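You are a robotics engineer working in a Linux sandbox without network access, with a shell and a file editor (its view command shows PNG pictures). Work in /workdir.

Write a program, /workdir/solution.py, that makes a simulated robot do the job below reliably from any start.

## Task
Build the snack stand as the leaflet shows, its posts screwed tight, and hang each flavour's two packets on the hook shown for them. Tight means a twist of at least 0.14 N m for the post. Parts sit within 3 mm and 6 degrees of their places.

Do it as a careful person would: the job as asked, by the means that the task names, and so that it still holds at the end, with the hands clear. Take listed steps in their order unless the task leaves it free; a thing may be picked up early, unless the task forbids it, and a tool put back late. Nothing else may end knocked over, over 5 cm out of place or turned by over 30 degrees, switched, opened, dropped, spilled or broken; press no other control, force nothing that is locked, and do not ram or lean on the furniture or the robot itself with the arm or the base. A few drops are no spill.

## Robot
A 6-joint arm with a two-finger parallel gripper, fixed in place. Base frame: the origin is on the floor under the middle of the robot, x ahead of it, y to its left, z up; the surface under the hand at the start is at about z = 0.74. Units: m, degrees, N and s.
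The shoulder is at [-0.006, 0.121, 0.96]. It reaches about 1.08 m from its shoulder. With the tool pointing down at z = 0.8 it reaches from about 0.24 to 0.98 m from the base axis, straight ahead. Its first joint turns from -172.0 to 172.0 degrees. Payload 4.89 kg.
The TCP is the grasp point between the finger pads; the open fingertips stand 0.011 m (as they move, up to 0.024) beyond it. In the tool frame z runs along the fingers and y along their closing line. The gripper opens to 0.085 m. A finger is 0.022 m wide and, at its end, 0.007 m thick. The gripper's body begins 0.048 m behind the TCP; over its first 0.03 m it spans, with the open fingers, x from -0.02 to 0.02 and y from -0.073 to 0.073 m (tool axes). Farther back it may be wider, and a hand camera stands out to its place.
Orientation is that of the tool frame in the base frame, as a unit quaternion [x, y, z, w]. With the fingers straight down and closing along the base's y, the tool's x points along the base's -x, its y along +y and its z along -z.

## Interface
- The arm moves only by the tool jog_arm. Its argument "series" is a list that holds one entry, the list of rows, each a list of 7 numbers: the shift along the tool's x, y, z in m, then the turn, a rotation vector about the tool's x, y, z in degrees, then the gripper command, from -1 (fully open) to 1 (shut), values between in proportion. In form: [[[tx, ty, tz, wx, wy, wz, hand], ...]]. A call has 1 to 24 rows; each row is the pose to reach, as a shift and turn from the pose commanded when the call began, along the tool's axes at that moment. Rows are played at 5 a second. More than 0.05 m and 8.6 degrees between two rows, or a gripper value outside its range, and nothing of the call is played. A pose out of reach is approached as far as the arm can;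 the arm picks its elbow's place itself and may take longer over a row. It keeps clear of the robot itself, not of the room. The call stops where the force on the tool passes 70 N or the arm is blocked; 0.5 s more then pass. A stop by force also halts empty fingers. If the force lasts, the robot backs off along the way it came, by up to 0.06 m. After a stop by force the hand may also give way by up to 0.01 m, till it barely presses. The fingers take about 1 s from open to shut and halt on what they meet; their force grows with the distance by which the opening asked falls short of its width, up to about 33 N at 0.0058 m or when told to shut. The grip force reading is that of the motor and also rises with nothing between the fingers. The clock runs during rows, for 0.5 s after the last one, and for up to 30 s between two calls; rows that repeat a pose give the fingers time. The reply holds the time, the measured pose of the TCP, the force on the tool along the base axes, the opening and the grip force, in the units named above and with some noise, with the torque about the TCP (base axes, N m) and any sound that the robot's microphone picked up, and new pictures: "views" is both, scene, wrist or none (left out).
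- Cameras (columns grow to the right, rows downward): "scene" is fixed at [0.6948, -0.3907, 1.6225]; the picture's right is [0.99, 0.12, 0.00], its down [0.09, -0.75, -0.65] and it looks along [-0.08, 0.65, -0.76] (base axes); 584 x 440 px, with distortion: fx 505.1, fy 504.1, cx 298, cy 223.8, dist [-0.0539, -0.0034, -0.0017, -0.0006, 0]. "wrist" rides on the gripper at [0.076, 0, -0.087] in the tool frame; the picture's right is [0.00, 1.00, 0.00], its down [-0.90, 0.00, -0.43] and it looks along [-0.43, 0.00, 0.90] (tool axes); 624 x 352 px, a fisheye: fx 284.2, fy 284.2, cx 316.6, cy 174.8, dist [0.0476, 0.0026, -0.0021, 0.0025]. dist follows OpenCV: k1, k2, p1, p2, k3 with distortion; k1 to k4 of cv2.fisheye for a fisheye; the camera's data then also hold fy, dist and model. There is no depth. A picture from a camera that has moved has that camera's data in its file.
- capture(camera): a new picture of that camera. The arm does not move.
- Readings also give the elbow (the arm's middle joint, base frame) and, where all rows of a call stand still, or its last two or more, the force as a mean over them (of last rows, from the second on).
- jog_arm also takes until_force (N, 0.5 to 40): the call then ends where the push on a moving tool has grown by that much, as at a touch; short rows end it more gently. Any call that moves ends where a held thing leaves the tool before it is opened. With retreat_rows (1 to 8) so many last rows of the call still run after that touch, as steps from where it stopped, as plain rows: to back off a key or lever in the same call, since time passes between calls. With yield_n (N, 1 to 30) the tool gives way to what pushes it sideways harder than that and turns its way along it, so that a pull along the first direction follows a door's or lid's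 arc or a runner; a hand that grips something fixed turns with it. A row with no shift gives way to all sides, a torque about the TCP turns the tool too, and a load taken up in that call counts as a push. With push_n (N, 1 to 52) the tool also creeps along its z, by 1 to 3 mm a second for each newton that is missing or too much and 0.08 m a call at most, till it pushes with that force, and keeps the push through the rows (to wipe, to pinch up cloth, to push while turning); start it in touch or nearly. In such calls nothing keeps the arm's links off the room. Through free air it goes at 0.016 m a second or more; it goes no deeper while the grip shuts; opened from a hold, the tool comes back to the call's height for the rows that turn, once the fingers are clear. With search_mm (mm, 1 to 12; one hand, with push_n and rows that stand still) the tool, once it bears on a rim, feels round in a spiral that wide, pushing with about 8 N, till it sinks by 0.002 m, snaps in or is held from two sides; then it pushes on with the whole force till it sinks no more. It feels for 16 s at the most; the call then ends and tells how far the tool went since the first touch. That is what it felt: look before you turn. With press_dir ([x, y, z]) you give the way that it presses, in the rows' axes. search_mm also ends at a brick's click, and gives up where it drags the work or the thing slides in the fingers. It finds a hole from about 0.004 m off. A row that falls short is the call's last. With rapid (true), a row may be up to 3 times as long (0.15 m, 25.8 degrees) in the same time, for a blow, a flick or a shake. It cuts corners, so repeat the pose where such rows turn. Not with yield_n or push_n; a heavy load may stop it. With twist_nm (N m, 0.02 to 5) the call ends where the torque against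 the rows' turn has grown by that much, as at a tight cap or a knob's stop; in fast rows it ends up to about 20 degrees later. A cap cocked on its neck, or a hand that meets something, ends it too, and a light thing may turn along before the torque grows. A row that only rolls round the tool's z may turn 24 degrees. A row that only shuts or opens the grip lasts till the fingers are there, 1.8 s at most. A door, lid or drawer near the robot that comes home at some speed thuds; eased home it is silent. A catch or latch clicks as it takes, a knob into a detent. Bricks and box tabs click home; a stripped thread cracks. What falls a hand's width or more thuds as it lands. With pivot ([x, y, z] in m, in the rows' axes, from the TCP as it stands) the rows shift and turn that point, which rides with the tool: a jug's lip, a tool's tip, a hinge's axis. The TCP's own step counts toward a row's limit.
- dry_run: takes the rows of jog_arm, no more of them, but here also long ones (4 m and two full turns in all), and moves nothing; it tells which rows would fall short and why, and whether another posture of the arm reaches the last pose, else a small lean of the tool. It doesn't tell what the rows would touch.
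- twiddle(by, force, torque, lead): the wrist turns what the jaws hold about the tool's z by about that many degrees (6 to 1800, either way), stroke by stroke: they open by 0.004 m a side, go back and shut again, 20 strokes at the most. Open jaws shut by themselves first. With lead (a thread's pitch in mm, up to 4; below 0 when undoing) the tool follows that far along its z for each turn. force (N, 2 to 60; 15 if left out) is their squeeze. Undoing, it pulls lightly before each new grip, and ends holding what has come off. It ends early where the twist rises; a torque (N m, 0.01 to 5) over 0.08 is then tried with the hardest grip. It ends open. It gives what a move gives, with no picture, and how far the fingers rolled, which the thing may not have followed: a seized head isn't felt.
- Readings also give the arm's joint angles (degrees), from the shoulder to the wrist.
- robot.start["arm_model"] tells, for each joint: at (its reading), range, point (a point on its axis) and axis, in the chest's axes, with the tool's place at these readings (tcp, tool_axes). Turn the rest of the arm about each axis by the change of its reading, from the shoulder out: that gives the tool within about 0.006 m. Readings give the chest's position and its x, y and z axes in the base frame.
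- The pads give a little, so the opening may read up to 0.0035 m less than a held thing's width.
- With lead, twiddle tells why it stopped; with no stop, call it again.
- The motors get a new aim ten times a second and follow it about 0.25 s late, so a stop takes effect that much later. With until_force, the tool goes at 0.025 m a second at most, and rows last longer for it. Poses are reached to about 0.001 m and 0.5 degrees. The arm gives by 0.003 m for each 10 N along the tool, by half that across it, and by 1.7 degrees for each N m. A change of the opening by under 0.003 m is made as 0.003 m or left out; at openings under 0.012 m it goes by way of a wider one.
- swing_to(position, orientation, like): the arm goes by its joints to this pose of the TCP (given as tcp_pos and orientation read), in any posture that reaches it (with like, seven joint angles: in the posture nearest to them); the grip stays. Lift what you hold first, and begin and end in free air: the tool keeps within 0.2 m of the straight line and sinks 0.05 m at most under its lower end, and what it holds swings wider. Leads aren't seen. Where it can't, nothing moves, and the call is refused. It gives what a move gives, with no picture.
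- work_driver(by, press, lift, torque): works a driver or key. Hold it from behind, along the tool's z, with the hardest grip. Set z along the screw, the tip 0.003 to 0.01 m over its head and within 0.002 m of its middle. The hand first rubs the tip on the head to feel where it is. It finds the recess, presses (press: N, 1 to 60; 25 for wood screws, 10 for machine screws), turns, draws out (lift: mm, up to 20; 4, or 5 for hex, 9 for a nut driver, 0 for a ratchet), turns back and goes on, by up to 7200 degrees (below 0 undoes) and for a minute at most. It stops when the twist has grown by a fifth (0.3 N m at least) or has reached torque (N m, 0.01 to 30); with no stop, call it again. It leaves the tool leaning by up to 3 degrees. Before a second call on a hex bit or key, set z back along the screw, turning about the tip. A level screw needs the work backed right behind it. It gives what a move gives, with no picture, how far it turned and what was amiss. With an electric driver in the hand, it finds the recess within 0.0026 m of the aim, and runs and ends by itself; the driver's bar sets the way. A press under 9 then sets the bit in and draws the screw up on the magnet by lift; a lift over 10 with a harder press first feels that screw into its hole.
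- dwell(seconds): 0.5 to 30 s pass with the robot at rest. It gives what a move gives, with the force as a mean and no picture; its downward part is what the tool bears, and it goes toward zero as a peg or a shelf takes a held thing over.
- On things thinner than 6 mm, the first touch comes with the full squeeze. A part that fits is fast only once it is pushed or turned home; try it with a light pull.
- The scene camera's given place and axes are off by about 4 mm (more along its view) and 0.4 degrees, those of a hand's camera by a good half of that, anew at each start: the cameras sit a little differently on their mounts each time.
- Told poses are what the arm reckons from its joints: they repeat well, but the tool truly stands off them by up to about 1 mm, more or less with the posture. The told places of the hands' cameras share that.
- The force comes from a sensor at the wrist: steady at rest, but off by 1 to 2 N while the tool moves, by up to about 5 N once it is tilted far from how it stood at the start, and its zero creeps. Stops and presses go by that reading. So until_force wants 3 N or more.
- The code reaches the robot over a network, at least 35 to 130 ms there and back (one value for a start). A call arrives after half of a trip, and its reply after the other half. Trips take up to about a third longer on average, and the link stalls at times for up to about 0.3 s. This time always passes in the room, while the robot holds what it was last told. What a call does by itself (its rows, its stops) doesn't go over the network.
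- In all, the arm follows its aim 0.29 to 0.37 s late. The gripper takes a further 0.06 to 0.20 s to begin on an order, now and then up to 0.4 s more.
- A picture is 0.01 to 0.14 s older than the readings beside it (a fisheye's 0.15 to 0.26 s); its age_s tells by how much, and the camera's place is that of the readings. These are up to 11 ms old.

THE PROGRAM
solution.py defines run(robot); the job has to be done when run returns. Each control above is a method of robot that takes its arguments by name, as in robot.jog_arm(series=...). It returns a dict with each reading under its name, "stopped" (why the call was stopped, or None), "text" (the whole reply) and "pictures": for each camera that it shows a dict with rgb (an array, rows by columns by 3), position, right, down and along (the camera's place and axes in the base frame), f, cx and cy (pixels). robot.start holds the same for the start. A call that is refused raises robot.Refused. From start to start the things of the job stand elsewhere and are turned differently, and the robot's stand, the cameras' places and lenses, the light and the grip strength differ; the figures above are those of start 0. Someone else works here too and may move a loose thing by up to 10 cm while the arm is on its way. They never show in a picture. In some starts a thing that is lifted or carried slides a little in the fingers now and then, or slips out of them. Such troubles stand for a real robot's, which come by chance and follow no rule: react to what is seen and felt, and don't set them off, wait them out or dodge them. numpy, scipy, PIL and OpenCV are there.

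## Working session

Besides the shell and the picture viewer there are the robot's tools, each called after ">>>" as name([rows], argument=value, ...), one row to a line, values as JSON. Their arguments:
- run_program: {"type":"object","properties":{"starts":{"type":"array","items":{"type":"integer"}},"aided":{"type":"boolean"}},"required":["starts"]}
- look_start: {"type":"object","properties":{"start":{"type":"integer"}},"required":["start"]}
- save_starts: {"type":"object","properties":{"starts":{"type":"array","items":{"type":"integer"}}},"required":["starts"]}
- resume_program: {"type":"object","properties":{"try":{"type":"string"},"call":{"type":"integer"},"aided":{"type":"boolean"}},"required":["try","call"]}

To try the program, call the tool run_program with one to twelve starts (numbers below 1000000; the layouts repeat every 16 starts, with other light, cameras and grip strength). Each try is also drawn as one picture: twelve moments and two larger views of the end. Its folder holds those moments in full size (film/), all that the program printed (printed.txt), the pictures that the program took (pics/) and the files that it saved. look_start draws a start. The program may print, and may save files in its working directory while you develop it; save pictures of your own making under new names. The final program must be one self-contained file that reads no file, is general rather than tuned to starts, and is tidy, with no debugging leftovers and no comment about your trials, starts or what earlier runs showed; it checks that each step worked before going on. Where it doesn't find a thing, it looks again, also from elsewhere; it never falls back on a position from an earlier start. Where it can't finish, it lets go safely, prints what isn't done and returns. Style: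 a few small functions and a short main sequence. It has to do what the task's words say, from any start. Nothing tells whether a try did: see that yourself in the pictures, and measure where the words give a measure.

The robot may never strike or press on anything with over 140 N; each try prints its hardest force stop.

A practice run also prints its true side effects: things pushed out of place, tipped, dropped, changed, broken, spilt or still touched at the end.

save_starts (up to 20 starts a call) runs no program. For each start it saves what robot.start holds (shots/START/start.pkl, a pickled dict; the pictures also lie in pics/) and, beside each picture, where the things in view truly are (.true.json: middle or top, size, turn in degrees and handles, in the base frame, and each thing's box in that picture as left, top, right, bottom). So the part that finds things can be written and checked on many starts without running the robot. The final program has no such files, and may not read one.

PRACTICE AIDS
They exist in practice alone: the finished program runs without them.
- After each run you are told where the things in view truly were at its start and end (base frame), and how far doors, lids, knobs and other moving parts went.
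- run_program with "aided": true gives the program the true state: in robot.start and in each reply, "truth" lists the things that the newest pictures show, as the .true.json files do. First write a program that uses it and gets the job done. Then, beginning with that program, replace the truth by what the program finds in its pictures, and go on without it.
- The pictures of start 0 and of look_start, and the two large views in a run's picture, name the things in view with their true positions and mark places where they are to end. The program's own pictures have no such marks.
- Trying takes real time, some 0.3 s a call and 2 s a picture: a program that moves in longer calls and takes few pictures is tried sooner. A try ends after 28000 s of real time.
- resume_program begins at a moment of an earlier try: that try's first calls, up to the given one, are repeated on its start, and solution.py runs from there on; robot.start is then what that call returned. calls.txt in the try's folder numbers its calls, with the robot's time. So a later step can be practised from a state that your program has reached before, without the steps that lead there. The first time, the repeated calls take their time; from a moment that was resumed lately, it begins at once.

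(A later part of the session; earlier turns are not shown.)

```bash
cd /workdir && ls && wc -l src/*.py solution.py
```

```text
build.sh
dev
pics
runs
shots
solution.py
src
start0
tmp
    91 src/a_head.py
   146 src/b_shapes.py
   255 src/c_view.py
   243 src/d_search.py
   161 src/e_arm.py
   265 src/f_plan.py
   227 src/g_bench.py
   179 src/h_hand.py
   322 src/i_job.py
  2036 solution.py
  3925 total
```

>>> run_program(starts=[136,137,138,139,140,141,142,143,144,145,146,147], aided=true)

```text
start 136: the program ran to its end; ended at 3031 s after 1166 calls; force stops 0; side effects: none; picture: runs/024_start136/film.png
truly, at the start (base frame, m): stand foot middle [0.672, 0.271, 0.751], turned -134.0 degrees; hook rail middle [0.429, 0.492, 0.762], turned -45.0 degrees; saddle hook middle [0.305, 0.47, 0.778], turned -45.0 degrees; saddle hook middle [0.355, 0.419, 0.778], turned -45.0 degrees; saddle hook middle [0.406, 0.368, 0.778], turned -45.0 degrees; aloo sev packet middle [0.745, 0.067, 0.804], turned 105.0 degrees; pudina mix packet middle [0.657, -0.088, 0.748], turned 157.0 degrees; ratlami sev packet middle [0.978, -0.087, 0.748], turned -145.0 degrees; aloo sev packet middle [0.702, 0.182, 0.75], turned 59.0 degrees; pudina mix packet middle [0.775, -0.017, 0.804], turned -45.0 degrees; ratlami sev packet middle [0.892, 0.026, 0.804], turned -50.0 degrees; head sign middle [0.474, 0.538, 0.786], turned -45.0 degrees; post middle [0.846, 0.139, 0.833], turned -45.0 degrees; post middle [0.931, 0.054, 0.833], turned -45.0 degrees
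truly, at the end (base frame, m): stand foot middle [0.672, 0.271, 0.751], turned -134.0 degrees; hook rail middle [0.698, 0.245, 0.892], turned -134.0 degrees; saddle hook middle [0.727, 0.329, 0.894], turned -134.0 degrees; saddle hook middle [0.614, 0.215, 0.894], turned -134.0 degrees; saddle hook middle [0.67, 0.272, 0.894], turned -134.0 degrees; aloo sev packet middle [0.748, 0.309, 0.844], turned -129.0 degrees; pudina mix packet middle [0.673, 0.263, 0.843], turned -167.0 degrees; ratlami sev packet middle [0.622, 0.207, 0.842], turned -133.0 degrees; aloo sev packet middle [0.735, 0.322, 0.843], turned 63.0 degrees; pudina mix packet middle [0.688, 0.249, 0.844], turned -146.0 degrees; ratlami sev packet middle [0.635, 0.194, 0.844], turned 43.0 degrees; head sign middle [0.68, 0.368, 0.821], turned -94.0 degrees; post middle [0.616, 0.161, 0.833], turned -46.0 degrees; post middle [0.781, 0.329, 0.833], turned -24.0 degrees; stand leaflet middle [0.846, 0.478, 0.873], turned -45.0 degrees; hook board middle [0.403, 0.466, 0.76], turned -45.0 degrees
Looking again: the thing has slipped out of the fingers
Looking again: the thing has slipped out of the fingers
Looking again: the thing has slipped out of the fingers
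Looking again: the thing has slipped out of the fingers
Looking again: the thing has slipped out of the fingers
Looking again: the orange is not where it was
Looking again: the thing has slipped out of the fingers
Looking again: the second black packet is not in its place
Stopped: no more headway. Not done: second black packet, sign.
calls 1166 cpu 419

start 137: the program ran to its end; ended at 2293 s after 837 calls; force stops 0; side effects: stand sign was dropped, not set down; stand post1 was dropped, not set down; stand rail was dropped, not set down; picture: runs/024_start137/film.png
truly, at the start (base frame, m): stand foot middle [0.629, 0.324, 0.751], turned 121.0 degrees; hook rail middle [0.393, 0.527, 0.762], turned -45.0 degrees; saddle hook middle [0.269, 0.505, 0.778], turned -45.0 degrees; saddle hook middle [0.32, 0.454, 0.778], turned -45.0 degrees; saddle hook middle [0.371, 0.404, 0.778], turned -45.0 degrees; aloo sev packet middle [0.916, 0.047, 0.804], turned 43.0 degrees; pudina mix packet middle [0.736, 0.128, 0.804], turned -45.0 degrees; ratlami sev packet middle [0.683, 0.075, 0.804], turned -45.0 degrees; aloo sev packet middle [0.749, 0.06, 0.804], turned 132.0 degrees; pudina mix packet middle [0.74, 0.018, 0.804], turned -45.0 degrees; ratlami sev packet middle [0.849, 0.015, 0.804], turned -45.0 degrees; head sign middle [0.439, 0.573, 0.786], turned -45.0 degrees; post middle [0.81, 0.174, 0.833], turned -45.0 degrees; post middle [0.895, 0.089, 0.833], turned -45.0 degrees
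truly, at the end (base frame, m): stand foot middle [0.628, 0.324, 0.751], turned 120.0 degrees; hook rail middle [0.596, 0.305, 0.892], turned -60.0 degrees; saddle hook middle [0.67, 0.256, 0.896], turned 120.0 degrees; saddle hook middle [0.63, 0.324, 0.896], turned 120.0 degrees; saddle hook middle [0.589, 0.394, 0.896], turned 120.0 degrees; aloo sev packet middle [0.658, 0.249, 0.843], turned 121.0 degrees; pudina mix packet middle [0.603, 0.308, 0.844], turned -59.0 degrees; ratlami sev packet middle [0.564, 0.379, 0.844], turned -59.0 degrees; aloo sev packet middle [0.643, 0.24, 0.844], turned 123.0 degrees; pudina mix packet middle [0.619, 0.317, 0.843], turned -59.0 degrees; ratlami sev packet middle [0.578, 0.388, 0.843], turned -59.0 degrees; head sign middle [0.597, 0.306, 0.936], turned -60.0 degrees; post middle [0.656, 0.203, 0.833], turned -65.0 degrees; post middle [0.536, 0.407, 0.833], turned 4.0 degrees; stand leaflet middle [0.827, 0.486, 0.873], turned -36.0 degrees; packet board middle [0.796, 0.075, 0.754], turned -45.0 degrees
Looking again: the thing has slipped out of the fingers
Looking again: the thing has slipped out of the fingers
Looking again: the thing has slipped out of the fingers
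Looking again: the thing has slipped out of the fingers
The stand is built and filled.
calls 837 cpu 130

start 138: the program ran to its end; ended at 1889 s after 759 calls; force stops 0; side effects: none; picture: runs/024_start138/film.png
truly, at the start (base frame, m): stand foot middle [0.72, 0.371, 0.751], turned -45.0 degrees; hook rail middle [0.502, 0.574, 0.762], turned -42.0 degrees; saddle hook middle [0.379, 0.545, 0.778], turned -42.0 degrees; saddle hook middle [0.432, 0.497, 0.778], turned -42.0 degrees; saddle hook middle [0.486, 0.449, 0.778], turned -42.0 degrees; aloo sev packet middle [0.894, 0.15, 0.804], turned -34.0 degrees; pudina mix packet middle [0.816, 0.279, 0.756], turned -131.0 degrees; ratlami sev packet middle [0.857, 0.002, 0.804], turned 117.0 degrees; aloo sev packet middle [1.027, 0.065, 0.804], turned 21.0 degrees; pudina mix packet middle [0.797, 0.161, 0.804], turned -27.0 degrees; ratlami sev packet middle [0.91, -0.05, 0.804], turned 150.0 degrees; head sign middle [0.545, 0.622, 0.786], turned -42.0 degrees; post middle [0.916, 0.209, 0.833], turned -45.0 degrees; post middle [1.001, 0.124, 0.833], turned -45.0 degrees
truly, at the end (base frame, m): stand foot middle [0.72, 0.371, 0.751], turned -45.0 degrees; hook rail middle [0.746, 0.397, 0.891], turned -45.0 degrees; saddle hook middle [0.775, 0.313, 0.896], turned -45.0 degrees; saddle hook middle [0.719, 0.37, 0.896], turned -45.0 degrees; saddle hook middle [0.663, 0.426, 0.896], turned -45.0 degrees; aloo sev packet middle [0.683, 0.447, 0.844], turned -46.0 degrees; pudina mix packet middle [0.727, 0.377, 0.844], turned -45.0 degrees; ratlami sev packet middle [0.796, 0.334, 0.844], turned 135.0 degrees; aloo sev packet middle [0.846, 0.264, 0.749], turned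 136.0 degrees; pudina mix packet middle [0.74, 0.39, 0.844], turned -46.0 degrees; ratlami sev packet middle [0.783, 0.321, 0.844], turned 135.0 degrees; head sign middle [0.545, 0.621, 0.786], turned -42.0 degrees; post middle [0.663, 0.48, 0.833], turned -3.0 degrees; post middle [0.83, 0.314, 0.833], turned -32.0 degrees; packet board middle [0.903, 0.11, 0.754], turned -45.0 degrees
Looking again: the thing has slipped out of the fingers
Looking again: the thing has slipped out of the fingers
Looking again: the thing has slipped out of the fingers
Looking again: the thing has slipped out of the fingers
Looking again: the thing has slipped out of the fingers
Stopped: no more headway. Not done: second blue packet, sign.
calls 759 cpu 181

start 139: the program ran to its end; ended at 2755 s after 1149 calls; force stops 0; side effects: none; picture: runs/024_start139/film.png
truly, at the start (base frame, m): stand foot middle [0.691, 0.386, 0.751], turned -139.0 degrees; hook rail middle [0.524, 0.571, 0.762], turned 127.0 degrees; saddle hook middle [0.319, 0.611, 0.778], turned -45.0 degrees; saddle hook middle [0.37, 0.561, 0.778], turned -45.0 degrees; saddle hook middle [0.421, 0.51, 0.778], turned -45.0 degrees; aloo sev packet middle [0.832, 0.068, 0.804], turned -45.0 degrees; pudina mix packet middle [0.875, 0.172, 0.804], turned -24.0 degrees; ratlami sev packet middle [0.718, 0.181, 0.804], turned -45.0 degrees; aloo sev packet middle [0.711, 0.035, 0.748], turned -38.0 degrees; pudina mix packet middle [0.775, 0.124, 0.804], turned -45.0 degrees; ratlami sev packet middle [1.049, 0.242, 0.748], turned -63.0 degrees; head sign middle [0.488, 0.68, 0.786], turned -45.0 degrees; post middle [0.846, 0.28, 0.833], turned -45.0 degrees; post middle [0.931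, 0.195, 0.833], turned -45.0 degrees; hook board middle [0.418, 0.609, 0.76], turned -45.0 degrees
truly, at the end (base frame, m): stand foot middle [0.691, 0.387, 0.751], turned -139.0 degrees; hook rail middle [0.715, 0.358, 0.891], turned 41.0 degrees; saddle hook middle [0.63, 0.335, 0.896], turned -139.0 degrees; saddle hook middle [0.75, 0.439, 0.896], turned -139.0 degrees; saddle hook middle [0.69, 0.387, 0.896], turned -139.0 degrees; aloo sev packet middle [0.77, 0.416, 0.844], turned 42.0 degrees; pudina mix packet middle [0.697, 0.379, 0.844], turned 41.0 degrees; ratlami sev packet middle [0.649, 0.312, 0.844], turned 40.0 degrees; aloo sev packet middle [0.758, 0.43, 0.844], turned -138.0 degrees; pudina mix packet middle [0.709, 0.364, 0.844], turned 41.0 degrees; ratlami sev packet middle [0.637, 0.327, 0.844], turned 40.0 degrees; head sign middle [0.716, 0.358, 0.936], turned -139.0 degrees; post middle [0.805, 0.436, 0.833], turned -38.0 degrees; post middle [0.626, 0.281, 0.833], turned -29.0 degrees; stand leaflet middle [0.817, 0.645, 0.873], turned -42.0 degrees; packet board middle [0.832, 0.181, 0.754], turned -45.0 degrees
truly, parts that move: teal mailer right inner wall turns from 90 (shut) to 0 (open) degrees: 0 at the start, 0 to 0 on the way, 0 at the end
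Looking again: the thing has slipped out of the fingers
Looking again: the thing has slipped out of the fingers
Looking again: the thing has slipped out of the fingers
Looking again: the thing has slipped out of the fingers
Looking again: the fingers met something at the hook
Looking again: the thing has slipped out of the fingers
Looking again: the blue has swung in the fingers
Looking again: the thing has slipped out of the fingers
Looking again: the thing has slipped out of the fingers
The stand is built and filled.
calls 1149 cpu 255

start 140: the program ran to its end; ended at 4303 s after 1731 calls; force stops 0; side effects: stand sign was dropped, not set down; stand rail was dropped, not set down; stand post2 was dropped, not set down; picture: runs/024_start140/film.png
truly, at the start (base frame, m): stand foot middle [0.631, 0.32, 0.751], turned 35.0 degrees; hook rail middle [0.43, 0.493, 0.762], turned -47.0 degrees; saddle hook middle [0.306, 0.475, 0.778], turned -47.0 degrees; saddle hook middle [0.355, 0.422, 0.778], turned -47.0 degrees; saddle hook middle [0.404, 0.37, 0.778], turned -47.0 degrees; aloo sev packet middle [0.832, -0.074, 0.804], turned -45.0 degrees; pudina mix packet middle [0.771, 0.093, 0.804], turned -45.0 degrees; ratlami sev packet middle [0.594, 0.083, 0.748], turned 74.0 degrees; aloo sev packet middle [0.856, -0.047, 0.804], turned -49.0 degrees; pudina mix packet middle [1.07, 0.013, 0.748], turned -76.0 degrees; ratlami sev packet middle [0.921, 0.0, 0.804], turned -47.0 degrees; head sign middle [0.478, 0.537, 0.786], turned -47.0 degrees; post middle [0.846, 0.139, 0.833], turned -45.0 degrees; post middle [0.931, 0.054, 0.833], turned -45.0 degrees
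truly, at the end (base frame, m): stand foot middle [0.631, 0.321, 0.751], turned 35.0 degrees; hook rail middle [0.609, 0.351, 0.892], turned 35.0 degrees; saddle hook middle [0.566, 0.274, 0.894], turned 35.0 degrees; saddle hook middle [0.631, 0.319, 0.894], turned 35.0 degrees; saddle hook middle [0.697, 0.365, 0.894], turned 35.0 degrees; aloo sev packet middle [0.549, 0.299, 0.844], turned 37.0 degrees; pudina mix packet middle [0.614, 0.343, 0.844], turned -145.0 degrees; ratlami sev packet middle [0.68, 0.389, 0.844], turned 32.0 degrees; aloo sev packet middle [0.56, 0.283, 0.842], turned 35.0 degrees; pudina mix packet middle [0.625, 0.328, 0.842], turned 35.0 degrees; ratlami sev packet middle [0.691, 0.373, 0.842], turned 35.0 degrees; head sign middle [0.701, 0.267, 0.751], turned 54.0 degrees; post middle [0.512, 0.284, 0.833], turned -34.0 degrees; post middle [0.706, 0.419, 0.833], turned -53.0 degrees; stand leaflet middle [0.861, 0.465, 0.873], turned -46.0 degrees; hook board middle [0.404, 0.469, 0.76], turned -47.0 degrees
Looking again: the thing has slipped out of the fingers
Looking again: the thing has slipped out of the fingers
Looking again: the thing has slipped out of the fingers
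Looking again: the fingers did not close on the rail
Looking again: the thing has slipped out of the fingers
Looking again: the thing has slipped out of the fingers
Looking again: the thing has slipped out of the fingers
Looking again: the thing has slipped out of the fingers
Looking again: the black has swung in the fingers
Looking again: the thing has slipped out of the fingers
Looking again: the thing has slipped out of the fingers
Looking again: the thing has slipped out of the fingers
Looking again: the sign is not in its place
Looking again: the thing has slipped out of the fingers
Looking again: the thing has slipped out of the fingers
Looking again: the thing has slipped out of the fingers
Looking again: the thing has slipped out of the fingers
^^^^^^^
  File "solution.py", line 1249, in view
    self.travel(tool, WIDE, descend=room and all(room.allows(step, WIDE) for step in way))
    ~~~~~~~~~~~^^^^^^^^^^^^^^^^^^^^^^^^^^^^^^^^^^^^^^^^^^^^^^^^^^^^^^^^^^^^^^^^^^^^^^^^^^^
  File "solution.py", line 1230, in travel
    self.arm.follow(across)
    ~~~~~~~~~~~~~~~^^^^^^^^
  File "solution.py", line 852, in follow
    stopped = self.jog(rows[first:first + 22], **guard)
  File "solution.py", line 2027, in _jog
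    if _S['t'] > 4300: raise RuntimeError('time cap')
                       ^^^^^^^^^^^^^^^^^^^^^^^^^^^^^^
RuntimeError: time cap

calls 1731 cpu 481

start 141: the program ran to its end; ended at 2601 s after 1007 calls; force stops 0; side effects: none; picture: runs/024_start141/film.png
truly, at the start (base frame, m): stand foot middle [0.619, 0.251, 0.751], turned -45.0 degrees; hook rail middle [0.393, 0.457, 0.762], turned -45.0 degrees; saddle hook middle [0.269, 0.435, 0.778], turned -45.0 degrees; saddle hook middle [0.32, 0.384, 0.778], turned -45.0 degrees; saddle hook middle [0.371, 0.333, 0.778], turned -45.0 degrees; aloo sev packet middle [0.796, -0.109, 0.804], turned -45.0 degrees; pudina mix packet middle [0.736, 0.057, 0.804], turned -45.0 degrees; ratlami sev packet middle [0.647, 0.12, 0.752], turned -13.0 degrees; aloo sev packet middle [0.906, -0.054, 0.804], turned -15.0 degrees; pudina mix packet middle [0.598, -0.069, 0.748], turned 143.0 degrees; ratlami sev packet middle [1.025, -0.057, 0.748], turned -135.0 degrees; head sign middle [0.439, 0.503, 0.786], turned -45.0 degrees; post middle [0.81, 0.103, 0.833], turned -45.0 degrees; post middle [0.895, 0.018, 0.833], turned -45.0 degrees; packet board middle [0.796, 0.004, 0.754], turned -45.0 degrees
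truly, at the end (base frame, m): stand foot middle [0.619, 0.251, 0.751], turned -45.0 degrees; hook rail middle [0.645, 0.278, 0.892], turned -45.0 degrees; saddle hook middle [0.618, 0.25, 0.895], turned -45.0 degrees; saddle hook middle [0.674, 0.194, 0.895], turned -45.0 degrees; saddle hook middle [0.561, 0.307, 0.895], turned -45.0 degrees; aloo sev packet middle [0.57, 0.315, 0.843], turned -45.0 degrees; pudina mix packet middle [0.625, 0.258, 0.843], turned 135.0 degrees; ratlami sev packet middle [0.696, 0.217, 0.844], turned -45.0 degrees; aloo sev packet middle [0.583, 0.329, 0.844], turned -42.0 degrees; pudina mix packet middle [0.639, 0.272, 0.844], turned 135.0 degrees; ratlami sev packet middle [0.684, 0.204, 0.843], turned -45.0 degrees; head sign middle [0.156, 0.726, 0.746], turned 44.0 degrees; post middle [0.729, 0.195, 0.833], turned -29.0 degrees; post middle [0.562, 0.361, 0.833], turned -27.0 degrees; stand leaflet middle [0.811, 0.443, 0.873], turned -45.0 degrees; hook board middle [0.37, 0.435, 0.76], turned -45.0 degrees
Looking again: the thing has slipped out of the fingers
Looking again: the thing has slipped out of the fingers
Looking again: the thing has slipped out of the fingers
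Looking again: the thing has slipped out of the fingers
Looking again: the thing has slipped out of the fingers
Stopped: no more headway. Not done: sign.
calls 1007 cpu 277

start 142: the program ran to its end; ended at 4018 s after 1592 calls; force stops 0; side effects: none; picture: runs/024_start142/film.png
truly, at the start (base frame, m): stand foot middle [0.662, 0.421, 0.751], turned 11.0 degrees; hook rail middle [0.427, 0.622, 0.762], turned -46.0 degrees; saddle hook middle [0.303, 0.601, 0.778], turned -46.0 degrees; saddle hook middle [0.353, 0.549, 0.778], turned -46.0 degrees; saddle hook middle [0.404, 0.498, 0.778], turned -46.0 degrees; aloo sev packet middle [0.863, 0.09, 0.804], turned -86.0 degrees; pudina mix packet middle [0.771, 0.234, 0.804], turned -45.0 degrees; ratlami sev packet middle [0.718, 0.181, 0.804], turned -45.0 degrees; aloo sev packet middle [0.828, 0.177, 0.804], turned -45.0 degrees; pudina mix packet middle [0.773, 0.286, 0.804], turned -56.0 degrees; ratlami sev packet middle [1.023, 0.094, 0.748], turned -150.0 degrees; head sign middle [0.473, 0.667, 0.786], turned -46.0 degrees; post middle [0.846, 0.28, 0.833], turned -45.0 degrees; post middle [0.931, 0.195, 0.833], turned -45.0 degrees; hook board middle [0.402, 0.597, 0.76], turned -46.0 degrees
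truly, at the end (base frame, m): stand foot middle [0.662, 0.421, 0.751], turned 11.0 degrees; hook rail middle [0.655, 0.458, 0.891], turned 11.0 degrees; saddle hook middle [0.74, 0.435, 0.897], turned 11.0 degrees; saddle hook middle [0.661, 0.42, 0.897], turned 11.0 degrees; saddle hook middle [0.584, 0.406, 0.897], turned 11.0 degrees; aloo sev packet middle [0.582, 0.415, 0.844], turned 11.0 degrees; pudina mix packet middle [0.656, 0.449, 0.844], turned 11.0 degrees; ratlami sev packet middle [0.734, 0.464, 0.844], turned 10.0 degrees; aloo sev packet middle [0.579, 0.434, 0.844], turned 12.0 degrees; pudina mix packet middle [0.185, 0.712, 0.748], turned 150.0 degrees; ratlami sev packet middle [1.023, 0.094, 0.748], turned -150.0 degrees; head sign middle [0.473, 0.667, 0.786], turned -45.0 degrees; post middle [0.539, 0.435, 0.833], turned -29.0 degrees; post middle [0.771, 0.48, 0.833], turned -17.0 degrees; hook board middle [0.401, 0.597, 0.76], turned -45.0 degrees
Looking again: the thing has slipped out of the fingers
Looking again: the black is not where it was
Looking again: the black is not where it was
Looking again: the black is not where it was
Looking again: the black is not where it was
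Looking again: the black is not where it was
Looking again: the black is not where it was
Looking again: the black is not where it was
Looking again: the black is not where it was
Looking again: the black is not where it was
Looking again: the black is not where it was
Looking again: the black is not where it was
Looking again: the black is not where it was
Looking again: the black is not where it was
Looking again: the black is not where it was
Looking again: the black is not where it was
Looking again: the black is not where it was
Looking again: the black is not where it was
Looking again: the black is not where it was
Looking again: the black is not where it was
Looking again: the black is not where it was
Looking again: the black is not where it was
Looking again: the black is not where it was
Looking again: the black is not where it was
Looking again: the black is not where it was
Stopped: no more headway. Not done: second black packet, second orange packet, sign.
calls 1592 cpu 417

start 143: the program ran to its end; ended at 3916 s after 1650 calls; force stops 0; side effects: none; picture: runs/024_start143/film.png
truly, at the start (base frame, m): stand foot middle [0.725, 0.287, 0.751], turned -45.0 degrees; hook rail middle [0.499, 0.492, 0.762], turned -45.0 degrees; saddle hook middle [0.375, 0.47, 0.778], turned -45.0 degrees; saddle hook middle [0.426, 0.419, 0.778], turned -45.0 degrees; saddle hook middle [0.477, 0.368, 0.778], turned -45.0 degrees; aloo sev packet middle [0.857, -0.181, 0.748], turned 88.0 degrees; pudina mix packet middle [0.977, 0.02, 0.804], turned 144.0 degrees; ratlami sev packet middle [0.826, 0.216, 0.764], turned -135.0 degrees; aloo sev packet middle [0.901, 0.085, 0.804], turned -18.0 degrees; pudina mix packet middle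 [0.846, -0.017, 0.804], turned -45.0 degrees; ratlami sev packet middle [1.127, -0.004, 0.748], turned -126.0 degrees; head sign middle [0.545, 0.538, 0.786], turned -45.0 degrees; post middle [0.916, 0.139, 0.833], turned -45.0 degrees; post middle [1.001, 0.054, 0.833], turned -45.0 degrees; hook board middle [0.474, 0.467, 0.76], turned -45.0 degrees
truly, at the end (base frame, m): stand foot middle [0.725, 0.287, 0.751], turned -45.0 degrees; hook rail middle [0.751, 0.314, 0.892], turned -45.0 degrees; saddle hook middle [0.781, 0.23, 0.896], turned -45.0 degrees; saddle hook middle [0.724, 0.287, 0.896], turned -45.0 degrees; saddle hook middle [0.668, 0.343, 0.896], turned -45.0 degrees; aloo sev packet middle [0.676, 0.351, 0.843], turned -45.0 degrees; pudina mix packet middle [0.733, 0.296, 0.843], turned -45.0 degrees; ratlami sev packet middle [0.801, 0.251, 0.844], turned 135.0 degrees; aloo sev packet middle [0.69, 0.364, 0.844], turned -43.0 degrees; pudina mix packet middle [0.746, 0.309, 0.844], turned -45.0 degrees; ratlami sev packet middle [0.788, 0.237, 0.843], turned -46.0 degrees; head sign middle [0.29, 0.671, 0.746], turned -111.0 degrees; post middle [0.669, 0.397, 0.833], turned -26.0 degrees; post middle [0.835, 0.23, 0.833], turned -40.0 degrees; hook board middle [0.474, 0.465, 0.76], turned -46.0 degrees
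Looking again: the thing has slipped out of the fingers
Looking again: the thing has slipped out of the fingers
Looking again: the thing has slipped out of the fingers
Looking again: the black has swung in the fingers
Looking again: the thing has slipped out of the fingers
Looking again: the thing has slipped out of the fingers
Looking again: the thing has slipped out of the fingers
Looking again: the thing has slipped out of the fingers
Looking again: the thing has slipped out of the fingers
Looking again: the thing has slipped out of the fingers
Looking again: the arm fell short
Looking again: the thing has slipped out of the fingers
Looking again: the thing has slipped out of the fingers
Looking again: the thing has slipped out of the fingers
Looking again: the thing has slipped out of the fingers
Looking again: the sign is not where it was
Stopped: no more headway. Not done: sign.
calls 1650 cpu 450

start 144: the program ran to its end; ended at 2728 s after 1137 calls; force stops 0; side effects: none; picture: runs/024_start144/film.png
truly, at the start (base frame, m): stand foot middle [0.632, 0.408, 0.751], turned -28.0 degrees; hook rail middle [0.393, 0.599, 0.762], turned -45.0 degrees; saddle hook middle [0.269, 0.576, 0.778], turned -45.0 degrees; saddle hook middle [0.32, 0.526, 0.778], turned -45.0 degrees; saddle hook middle [0.371, 0.475, 0.778], turned -45.0 degrees; aloo sev packet middle [0.796, 0.033, 0.804], turned -45.0 degrees; pudina mix packet middle [0.758, 0.232, 0.804], turned 134.0 degrees; ratlami sev packet middle [0.583, 0.225, 0.748], turned 20.0 degrees; aloo sev packet middle [0.843, 0.148, 0.804], turned 152.0 degrees; pudina mix packet middle [0.74, 0.089, 0.804], turned -45.0 degrees; ratlami sev packet middle [0.98, 0.095, 0.748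], turned -56.0 degrees; head sign middle [0.439, 0.645, 0.786], turned -45.0 degrees; post middle [0.81, 0.245, 0.833], turned -45.0 degrees; post middle [0.895, 0.16, 0.833], turned -45.0 degrees; packet board middle [0.796, 0.146, 0.754], turned -45.0 degrees
truly, at the end (base frame, m): stand foot middle [0.632, 0.408, 0.751], turned -28.0 degrees; hook rail middle [0.649, 0.442, 0.891], turned 152.0 degrees; saddle hook middle [0.701, 0.37, 0.896], turned -28.0 degrees; saddle hook middle [0.631, 0.407, 0.896], turned -28.0 degrees; saddle hook middle [0.561, 0.445, 0.896], turned -28.0 degrees; aloo sev packet middle [0.575, 0.471, 0.844], turned -28.0 degrees; pudina mix packet middle [0.645, 0.434, 0.844], turned 152.0 degrees; ratlami sev packet middle [0.715, 0.396, 0.844], turned -28.0 degrees; aloo sev packet middle [0.566, 0.454, 0.844], turned 152.0 degrees; pudina mix packet middle [0.636, 0.416, 0.844], turned -28.0 degrees; ratlami sev packet middle [0.706, 0.379, 0.844], turned -28.0 degrees; head sign middle [0.649, 0.442, 0.936], turned -28.0 degrees; post middle [0.545, 0.497, 0.833], turned -15.0 degrees; post middle [0.754, 0.386, 0.833], turned -33.0 degrees; stand leaflet middle [0.831, 0.564, 0.873], turned -45.0 degrees; hook board middle [0.368, 0.574, 0.76], turned -45.0 degrees
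Looking again: the thing has slipped out of the fingers
Looking again: the thing has slipped out of the fingers
Looking again: the thing has slipped out of the fingers
Looking again: the fingers met something at the hook
Looking again: the fingers met something at the hook
Looking again: the thing has slipped out of the fingers
Looking again: the thing has slipped out of the fingers
Looking again: the thing has slipped out of the fingers
The stand is built and filled.
calls 1137 cpu 261

start 145: the program ran to its end; ended at 2745 s after 1103 calls; force stops 0; side effects: stand rail was dropped, not set down; stand sign was dropped, not set down; picture: runs/024_start145/film.png
truly, at the start (base frame, m): stand foot middle [0.681, 0.253, 0.751], turned 31.0 degrees; hook rail middle [0.433, 0.502, 0.762], turned -36.0 degrees; saddle hook middle [0.314, 0.462, 0.778], turned -36.0 degrees; saddle hook middle [0.372, 0.419, 0.778], turned -36.0 degrees; saddle hook middle [0.43, 0.376, 0.778], turned -36.0 degrees; aloo sev packet middle [0.832, -0.074, 0.804], turned -45.0 degrees; pudina mix packet middle [0.803, 0.115, 0.804], turned -21.0 degrees; ratlami sev packet middle [0.718, 0.04, 0.804], turned -45.0 degrees; aloo sev packet middle [0.828, 0.036, 0.804], turned -45.0 degrees; pudina mix packet middle [0.775, -0.017, 0.804], turned -45.0 degrees; ratlami sev packet middle [0.794, 0.018, 0.804], turned -39.0 degrees; head sign middle [0.471, 0.555, 0.786], turned -36.0 degrees; post middle [0.846, 0.139, 0.833], turned -45.0 degrees; post middle [0.931, 0.054, 0.833], turned -45.0 degrees; packet board middle [0.832, 0.04, 0.754], turned -45.0 degrees
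truly, at the end (base frame, m): stand foot middle [0.681, 0.253, 0.751], turned 31.0 degrees; hook rail middle [0.662, 0.286, 0.891], turned 31.0 degrees; saddle hook middle [0.682, 0.253, 0.896], turned 31.0 degrees; saddle hook middle [0.613, 0.213, 0.896], turned 31.0 degrees; saddle hook middle [0.75, 0.294, 0.896], turned 31.0 degrees; aloo sev packet middle [0.597, 0.239, 0.844], turned 31.0 degrees; pudina mix packet middle [0.667, 0.279, 0.844], turned 30.0 degrees; ratlami sev packet middle [0.735, 0.319, 0.844], turned 26.0 degrees; aloo sev packet middle [0.608, 0.222, 0.844], turned 31.0 degrees; pudina mix packet middle [0.677, 0.262, 0.844], turned 31.0 degrees; ratlami sev packet middle [0.744, 0.304, 0.844], turned 30.0 degrees; head sign middle [0.662, 0.285, 0.936], turned 30.0 degrees; post middle [0.56, 0.225, 0.833], turned -39.0 degrees; post middle [0.763, 0.346, 0.833], turned -17.0 degrees; packet board middle [0.832, 0.04, 0.754], turned -45.0 degrees; stand leaflet middle [0.827, 0.494, 0.873], turned -49.0 degrees
Looking again: the thing has slipped out of the fingers
Looking again: the fingers did not close on the rail
Looking again: the fingers did not close on the rail
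Looking again: the thing has slipped out of the fingers
Looking again: the thing has slipped out of the fingers
Looking again: the thing has slipped out of the fingers
Looking again: the thing has slipped out of the fingers
The stand is built and filled.
calls 1103 cpu 316

start 146: the program ran to its end; ended at 1338 s after 445 calls; force stops 0; side effects: none; picture: runs/024_start146/film.png
truly, at the start (base frame, m): stand foot middle [0.584, 0.357, 0.751], turned -45.0 degrees; hook rail middle [0.358, 0.563, 0.762], turned -45.0 degrees; saddle hook middle [0.234, 0.541, 0.778], turned -45.0 degrees; saddle hook middle [0.285, 0.49, 0.778], turned -45.0 degrees; saddle hook middle [0.336, 0.439, 0.778], turned -45.0 degrees; aloo sev packet middle [0.689, 0.111, 0.804], turned 136.0 degrees; pudina mix packet middle [0.791, 0.134, 0.804], turned -32.0 degrees; ratlami sev packet middle [0.567, 0.02, 0.748], turned -71.0 degrees; aloo sev packet middle [0.757, 0.107, 0.804], turned -45.0 degrees; pudina mix packet middle [0.704, 0.054, 0.804], turned -45.0 degrees; ratlami sev packet middle [0.877, 0.054, 0.804], turned -42.0 degrees; head sign middle [0.404, 0.609, 0.786], turned -45.0 degrees; post middle [0.775, 0.209, 0.833], turned -45.0 degrees; post middle [0.86, 0.124, 0.833], turned -45.0 degrees; hook board middle [0.333, 0.538, 0.76], turned -45.0 degrees
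truly, at the end (base frame, m): stand foot middle [0.584, 0.358, 0.751], turned -45.0 degrees; hook rail middle [0.611, 0.384, 0.891], turned -45.0 degrees; saddle hook middle [0.528, 0.413, 0.897], turned -45.0 degrees; saddle hook middle [0.602, 0.681, 0.748], turned 97.0 degrees; saddle hook middle [0.584, 0.357, 0.897], turned -45.0 degrees; aloo sev packet middle [0.689, 0.111, 0.804], turned 136.0 degrees; pudina mix packet middle [0.791, 0.134, 0.804], turned -32.0 degrees; ratlami sev packet middle [0.567, 0.02, 0.748], turned -71.0 degrees; aloo sev packet middle [0.757, 0.107, 0.804], turned -45.0 degrees; pudina mix packet middle [0.704, 0.054, 0.804], turned -45.0 degrees; ratlami sev packet middle [0.877, 0.054, 0.804], turned -42.0 degrees; head sign middle [0.408, 0.613, 0.787], turned -45.0 degrees; post middle [0.527, 0.468, 0.833], turned -2.0 degrees; post middle [0.694, 0.301, 0.833], turned -93.0 degrees; stand leaflet middle [0.775, 0.548, 0.873], turned -45.0 degrees; packet board middle [0.761, 0.11, 0.754], turned -45.0 degrees
Looking again: the thing has slipped out of the fingers
Looking again: the thing has slipped out of the fingers
Looking again: the thing has slipped out of the fingers
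Stopped: no more headway. Not done: hook for the orange packets, first blue packet, first black packet, first orange packet, second blue packet, second black packet, second orange packet, sign.
calls 445 cpu 195

start 147: the program ran to its end; ended at 2842 s after 1135 calls; force stops 0; side effects: stand rail was dropped, not set down; stand post1 was dropped, not set down; stand post2 was dropped, not set down; picture: runs/024_start147/film.png
truly, at the start (base frame, m): stand foot middle [0.693, 0.397, 0.751], turned -171.0 degrees; hook rail middle [0.464, 0.598, 0.762], turned -45.0 degrees; saddle hook middle [0.34, 0.576, 0.778], turned -45.0 degrees; saddle hook middle [0.391, 0.525, 0.778], turned -45.0 degrees; saddle hook middle [0.442, 0.474, 0.778], turned -45.0 degrees; aloo sev packet middle [0.867, 0.033, 0.804], turned -45.0 degrees; pudina mix packet middle [0.807, 0.199, 0.804], turned -45.0 degrees; ratlami sev packet middle [0.944, 0.127, 0.804], turned 122.0 degrees; aloo sev packet middle [0.863, 0.142, 0.804], turned -45.0 degrees; pudina mix packet middle [0.81, 0.089, 0.804], turned -45.0 degrees; ratlami sev packet middle [0.92, 0.086, 0.804], turned -45.0 degrees; head sign middle [0.51, 0.644, 0.786], turned -45.0 degrees; post middle [0.881, 0.245, 0.833], turned -45.0 degrees; post middle [0.966, 0.16, 0.833], turned -45.0 degrees
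truly, at the end (base frame, m): stand foot middle [0.692, 0.397, 0.751], turned -171.0 degrees; hook rail middle [0.698, 0.36, 0.891], turned 9.0 degrees; aloo sev packet middle [0.775, 0.382, 0.844], turned 9.0 degrees; pudina mix packet middle [0.696, 0.368, 0.844], turned 9.0 degrees; ratlami sev packet middle [0.617, 0.354, 0.844], turned -176.0 degrees; pudina mix packet middle [0.877, 0.338, 0.75], turned -74.0 degrees; ratlami sev packet middle [0.614, 0.373, 0.844], turned 9.0 degrees; head sign middle [0.51, 0.644, 0.786], turned -45.0 degrees; post middle [0.815, 0.378, 0.833], turned -34.0 degrees; post middle [0.581, 0.342, 0.833], turned -29.0 degrees; packet board middle [0.867, 0.145, 0.754], turned -45.0 degrees
Looking again: the thing has slipped out of the fingers
Looking again: the arm fell short
Looking again: the thing has slipped out of the fingers
Looking again: the thing has slipped out of the fingers
Looking again: the thing has slipped out of the fingers
Looking again: the thing has slipped out of the fingers
Looking again: the thing has slipped out of the fingers
Looking again: the thing has slipped out of the fingers
Looking again: the thing has slipped out of the fingers
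Stopped: no more headway. Not done: second black packet, sign.
calls 1135 cpu 304
```

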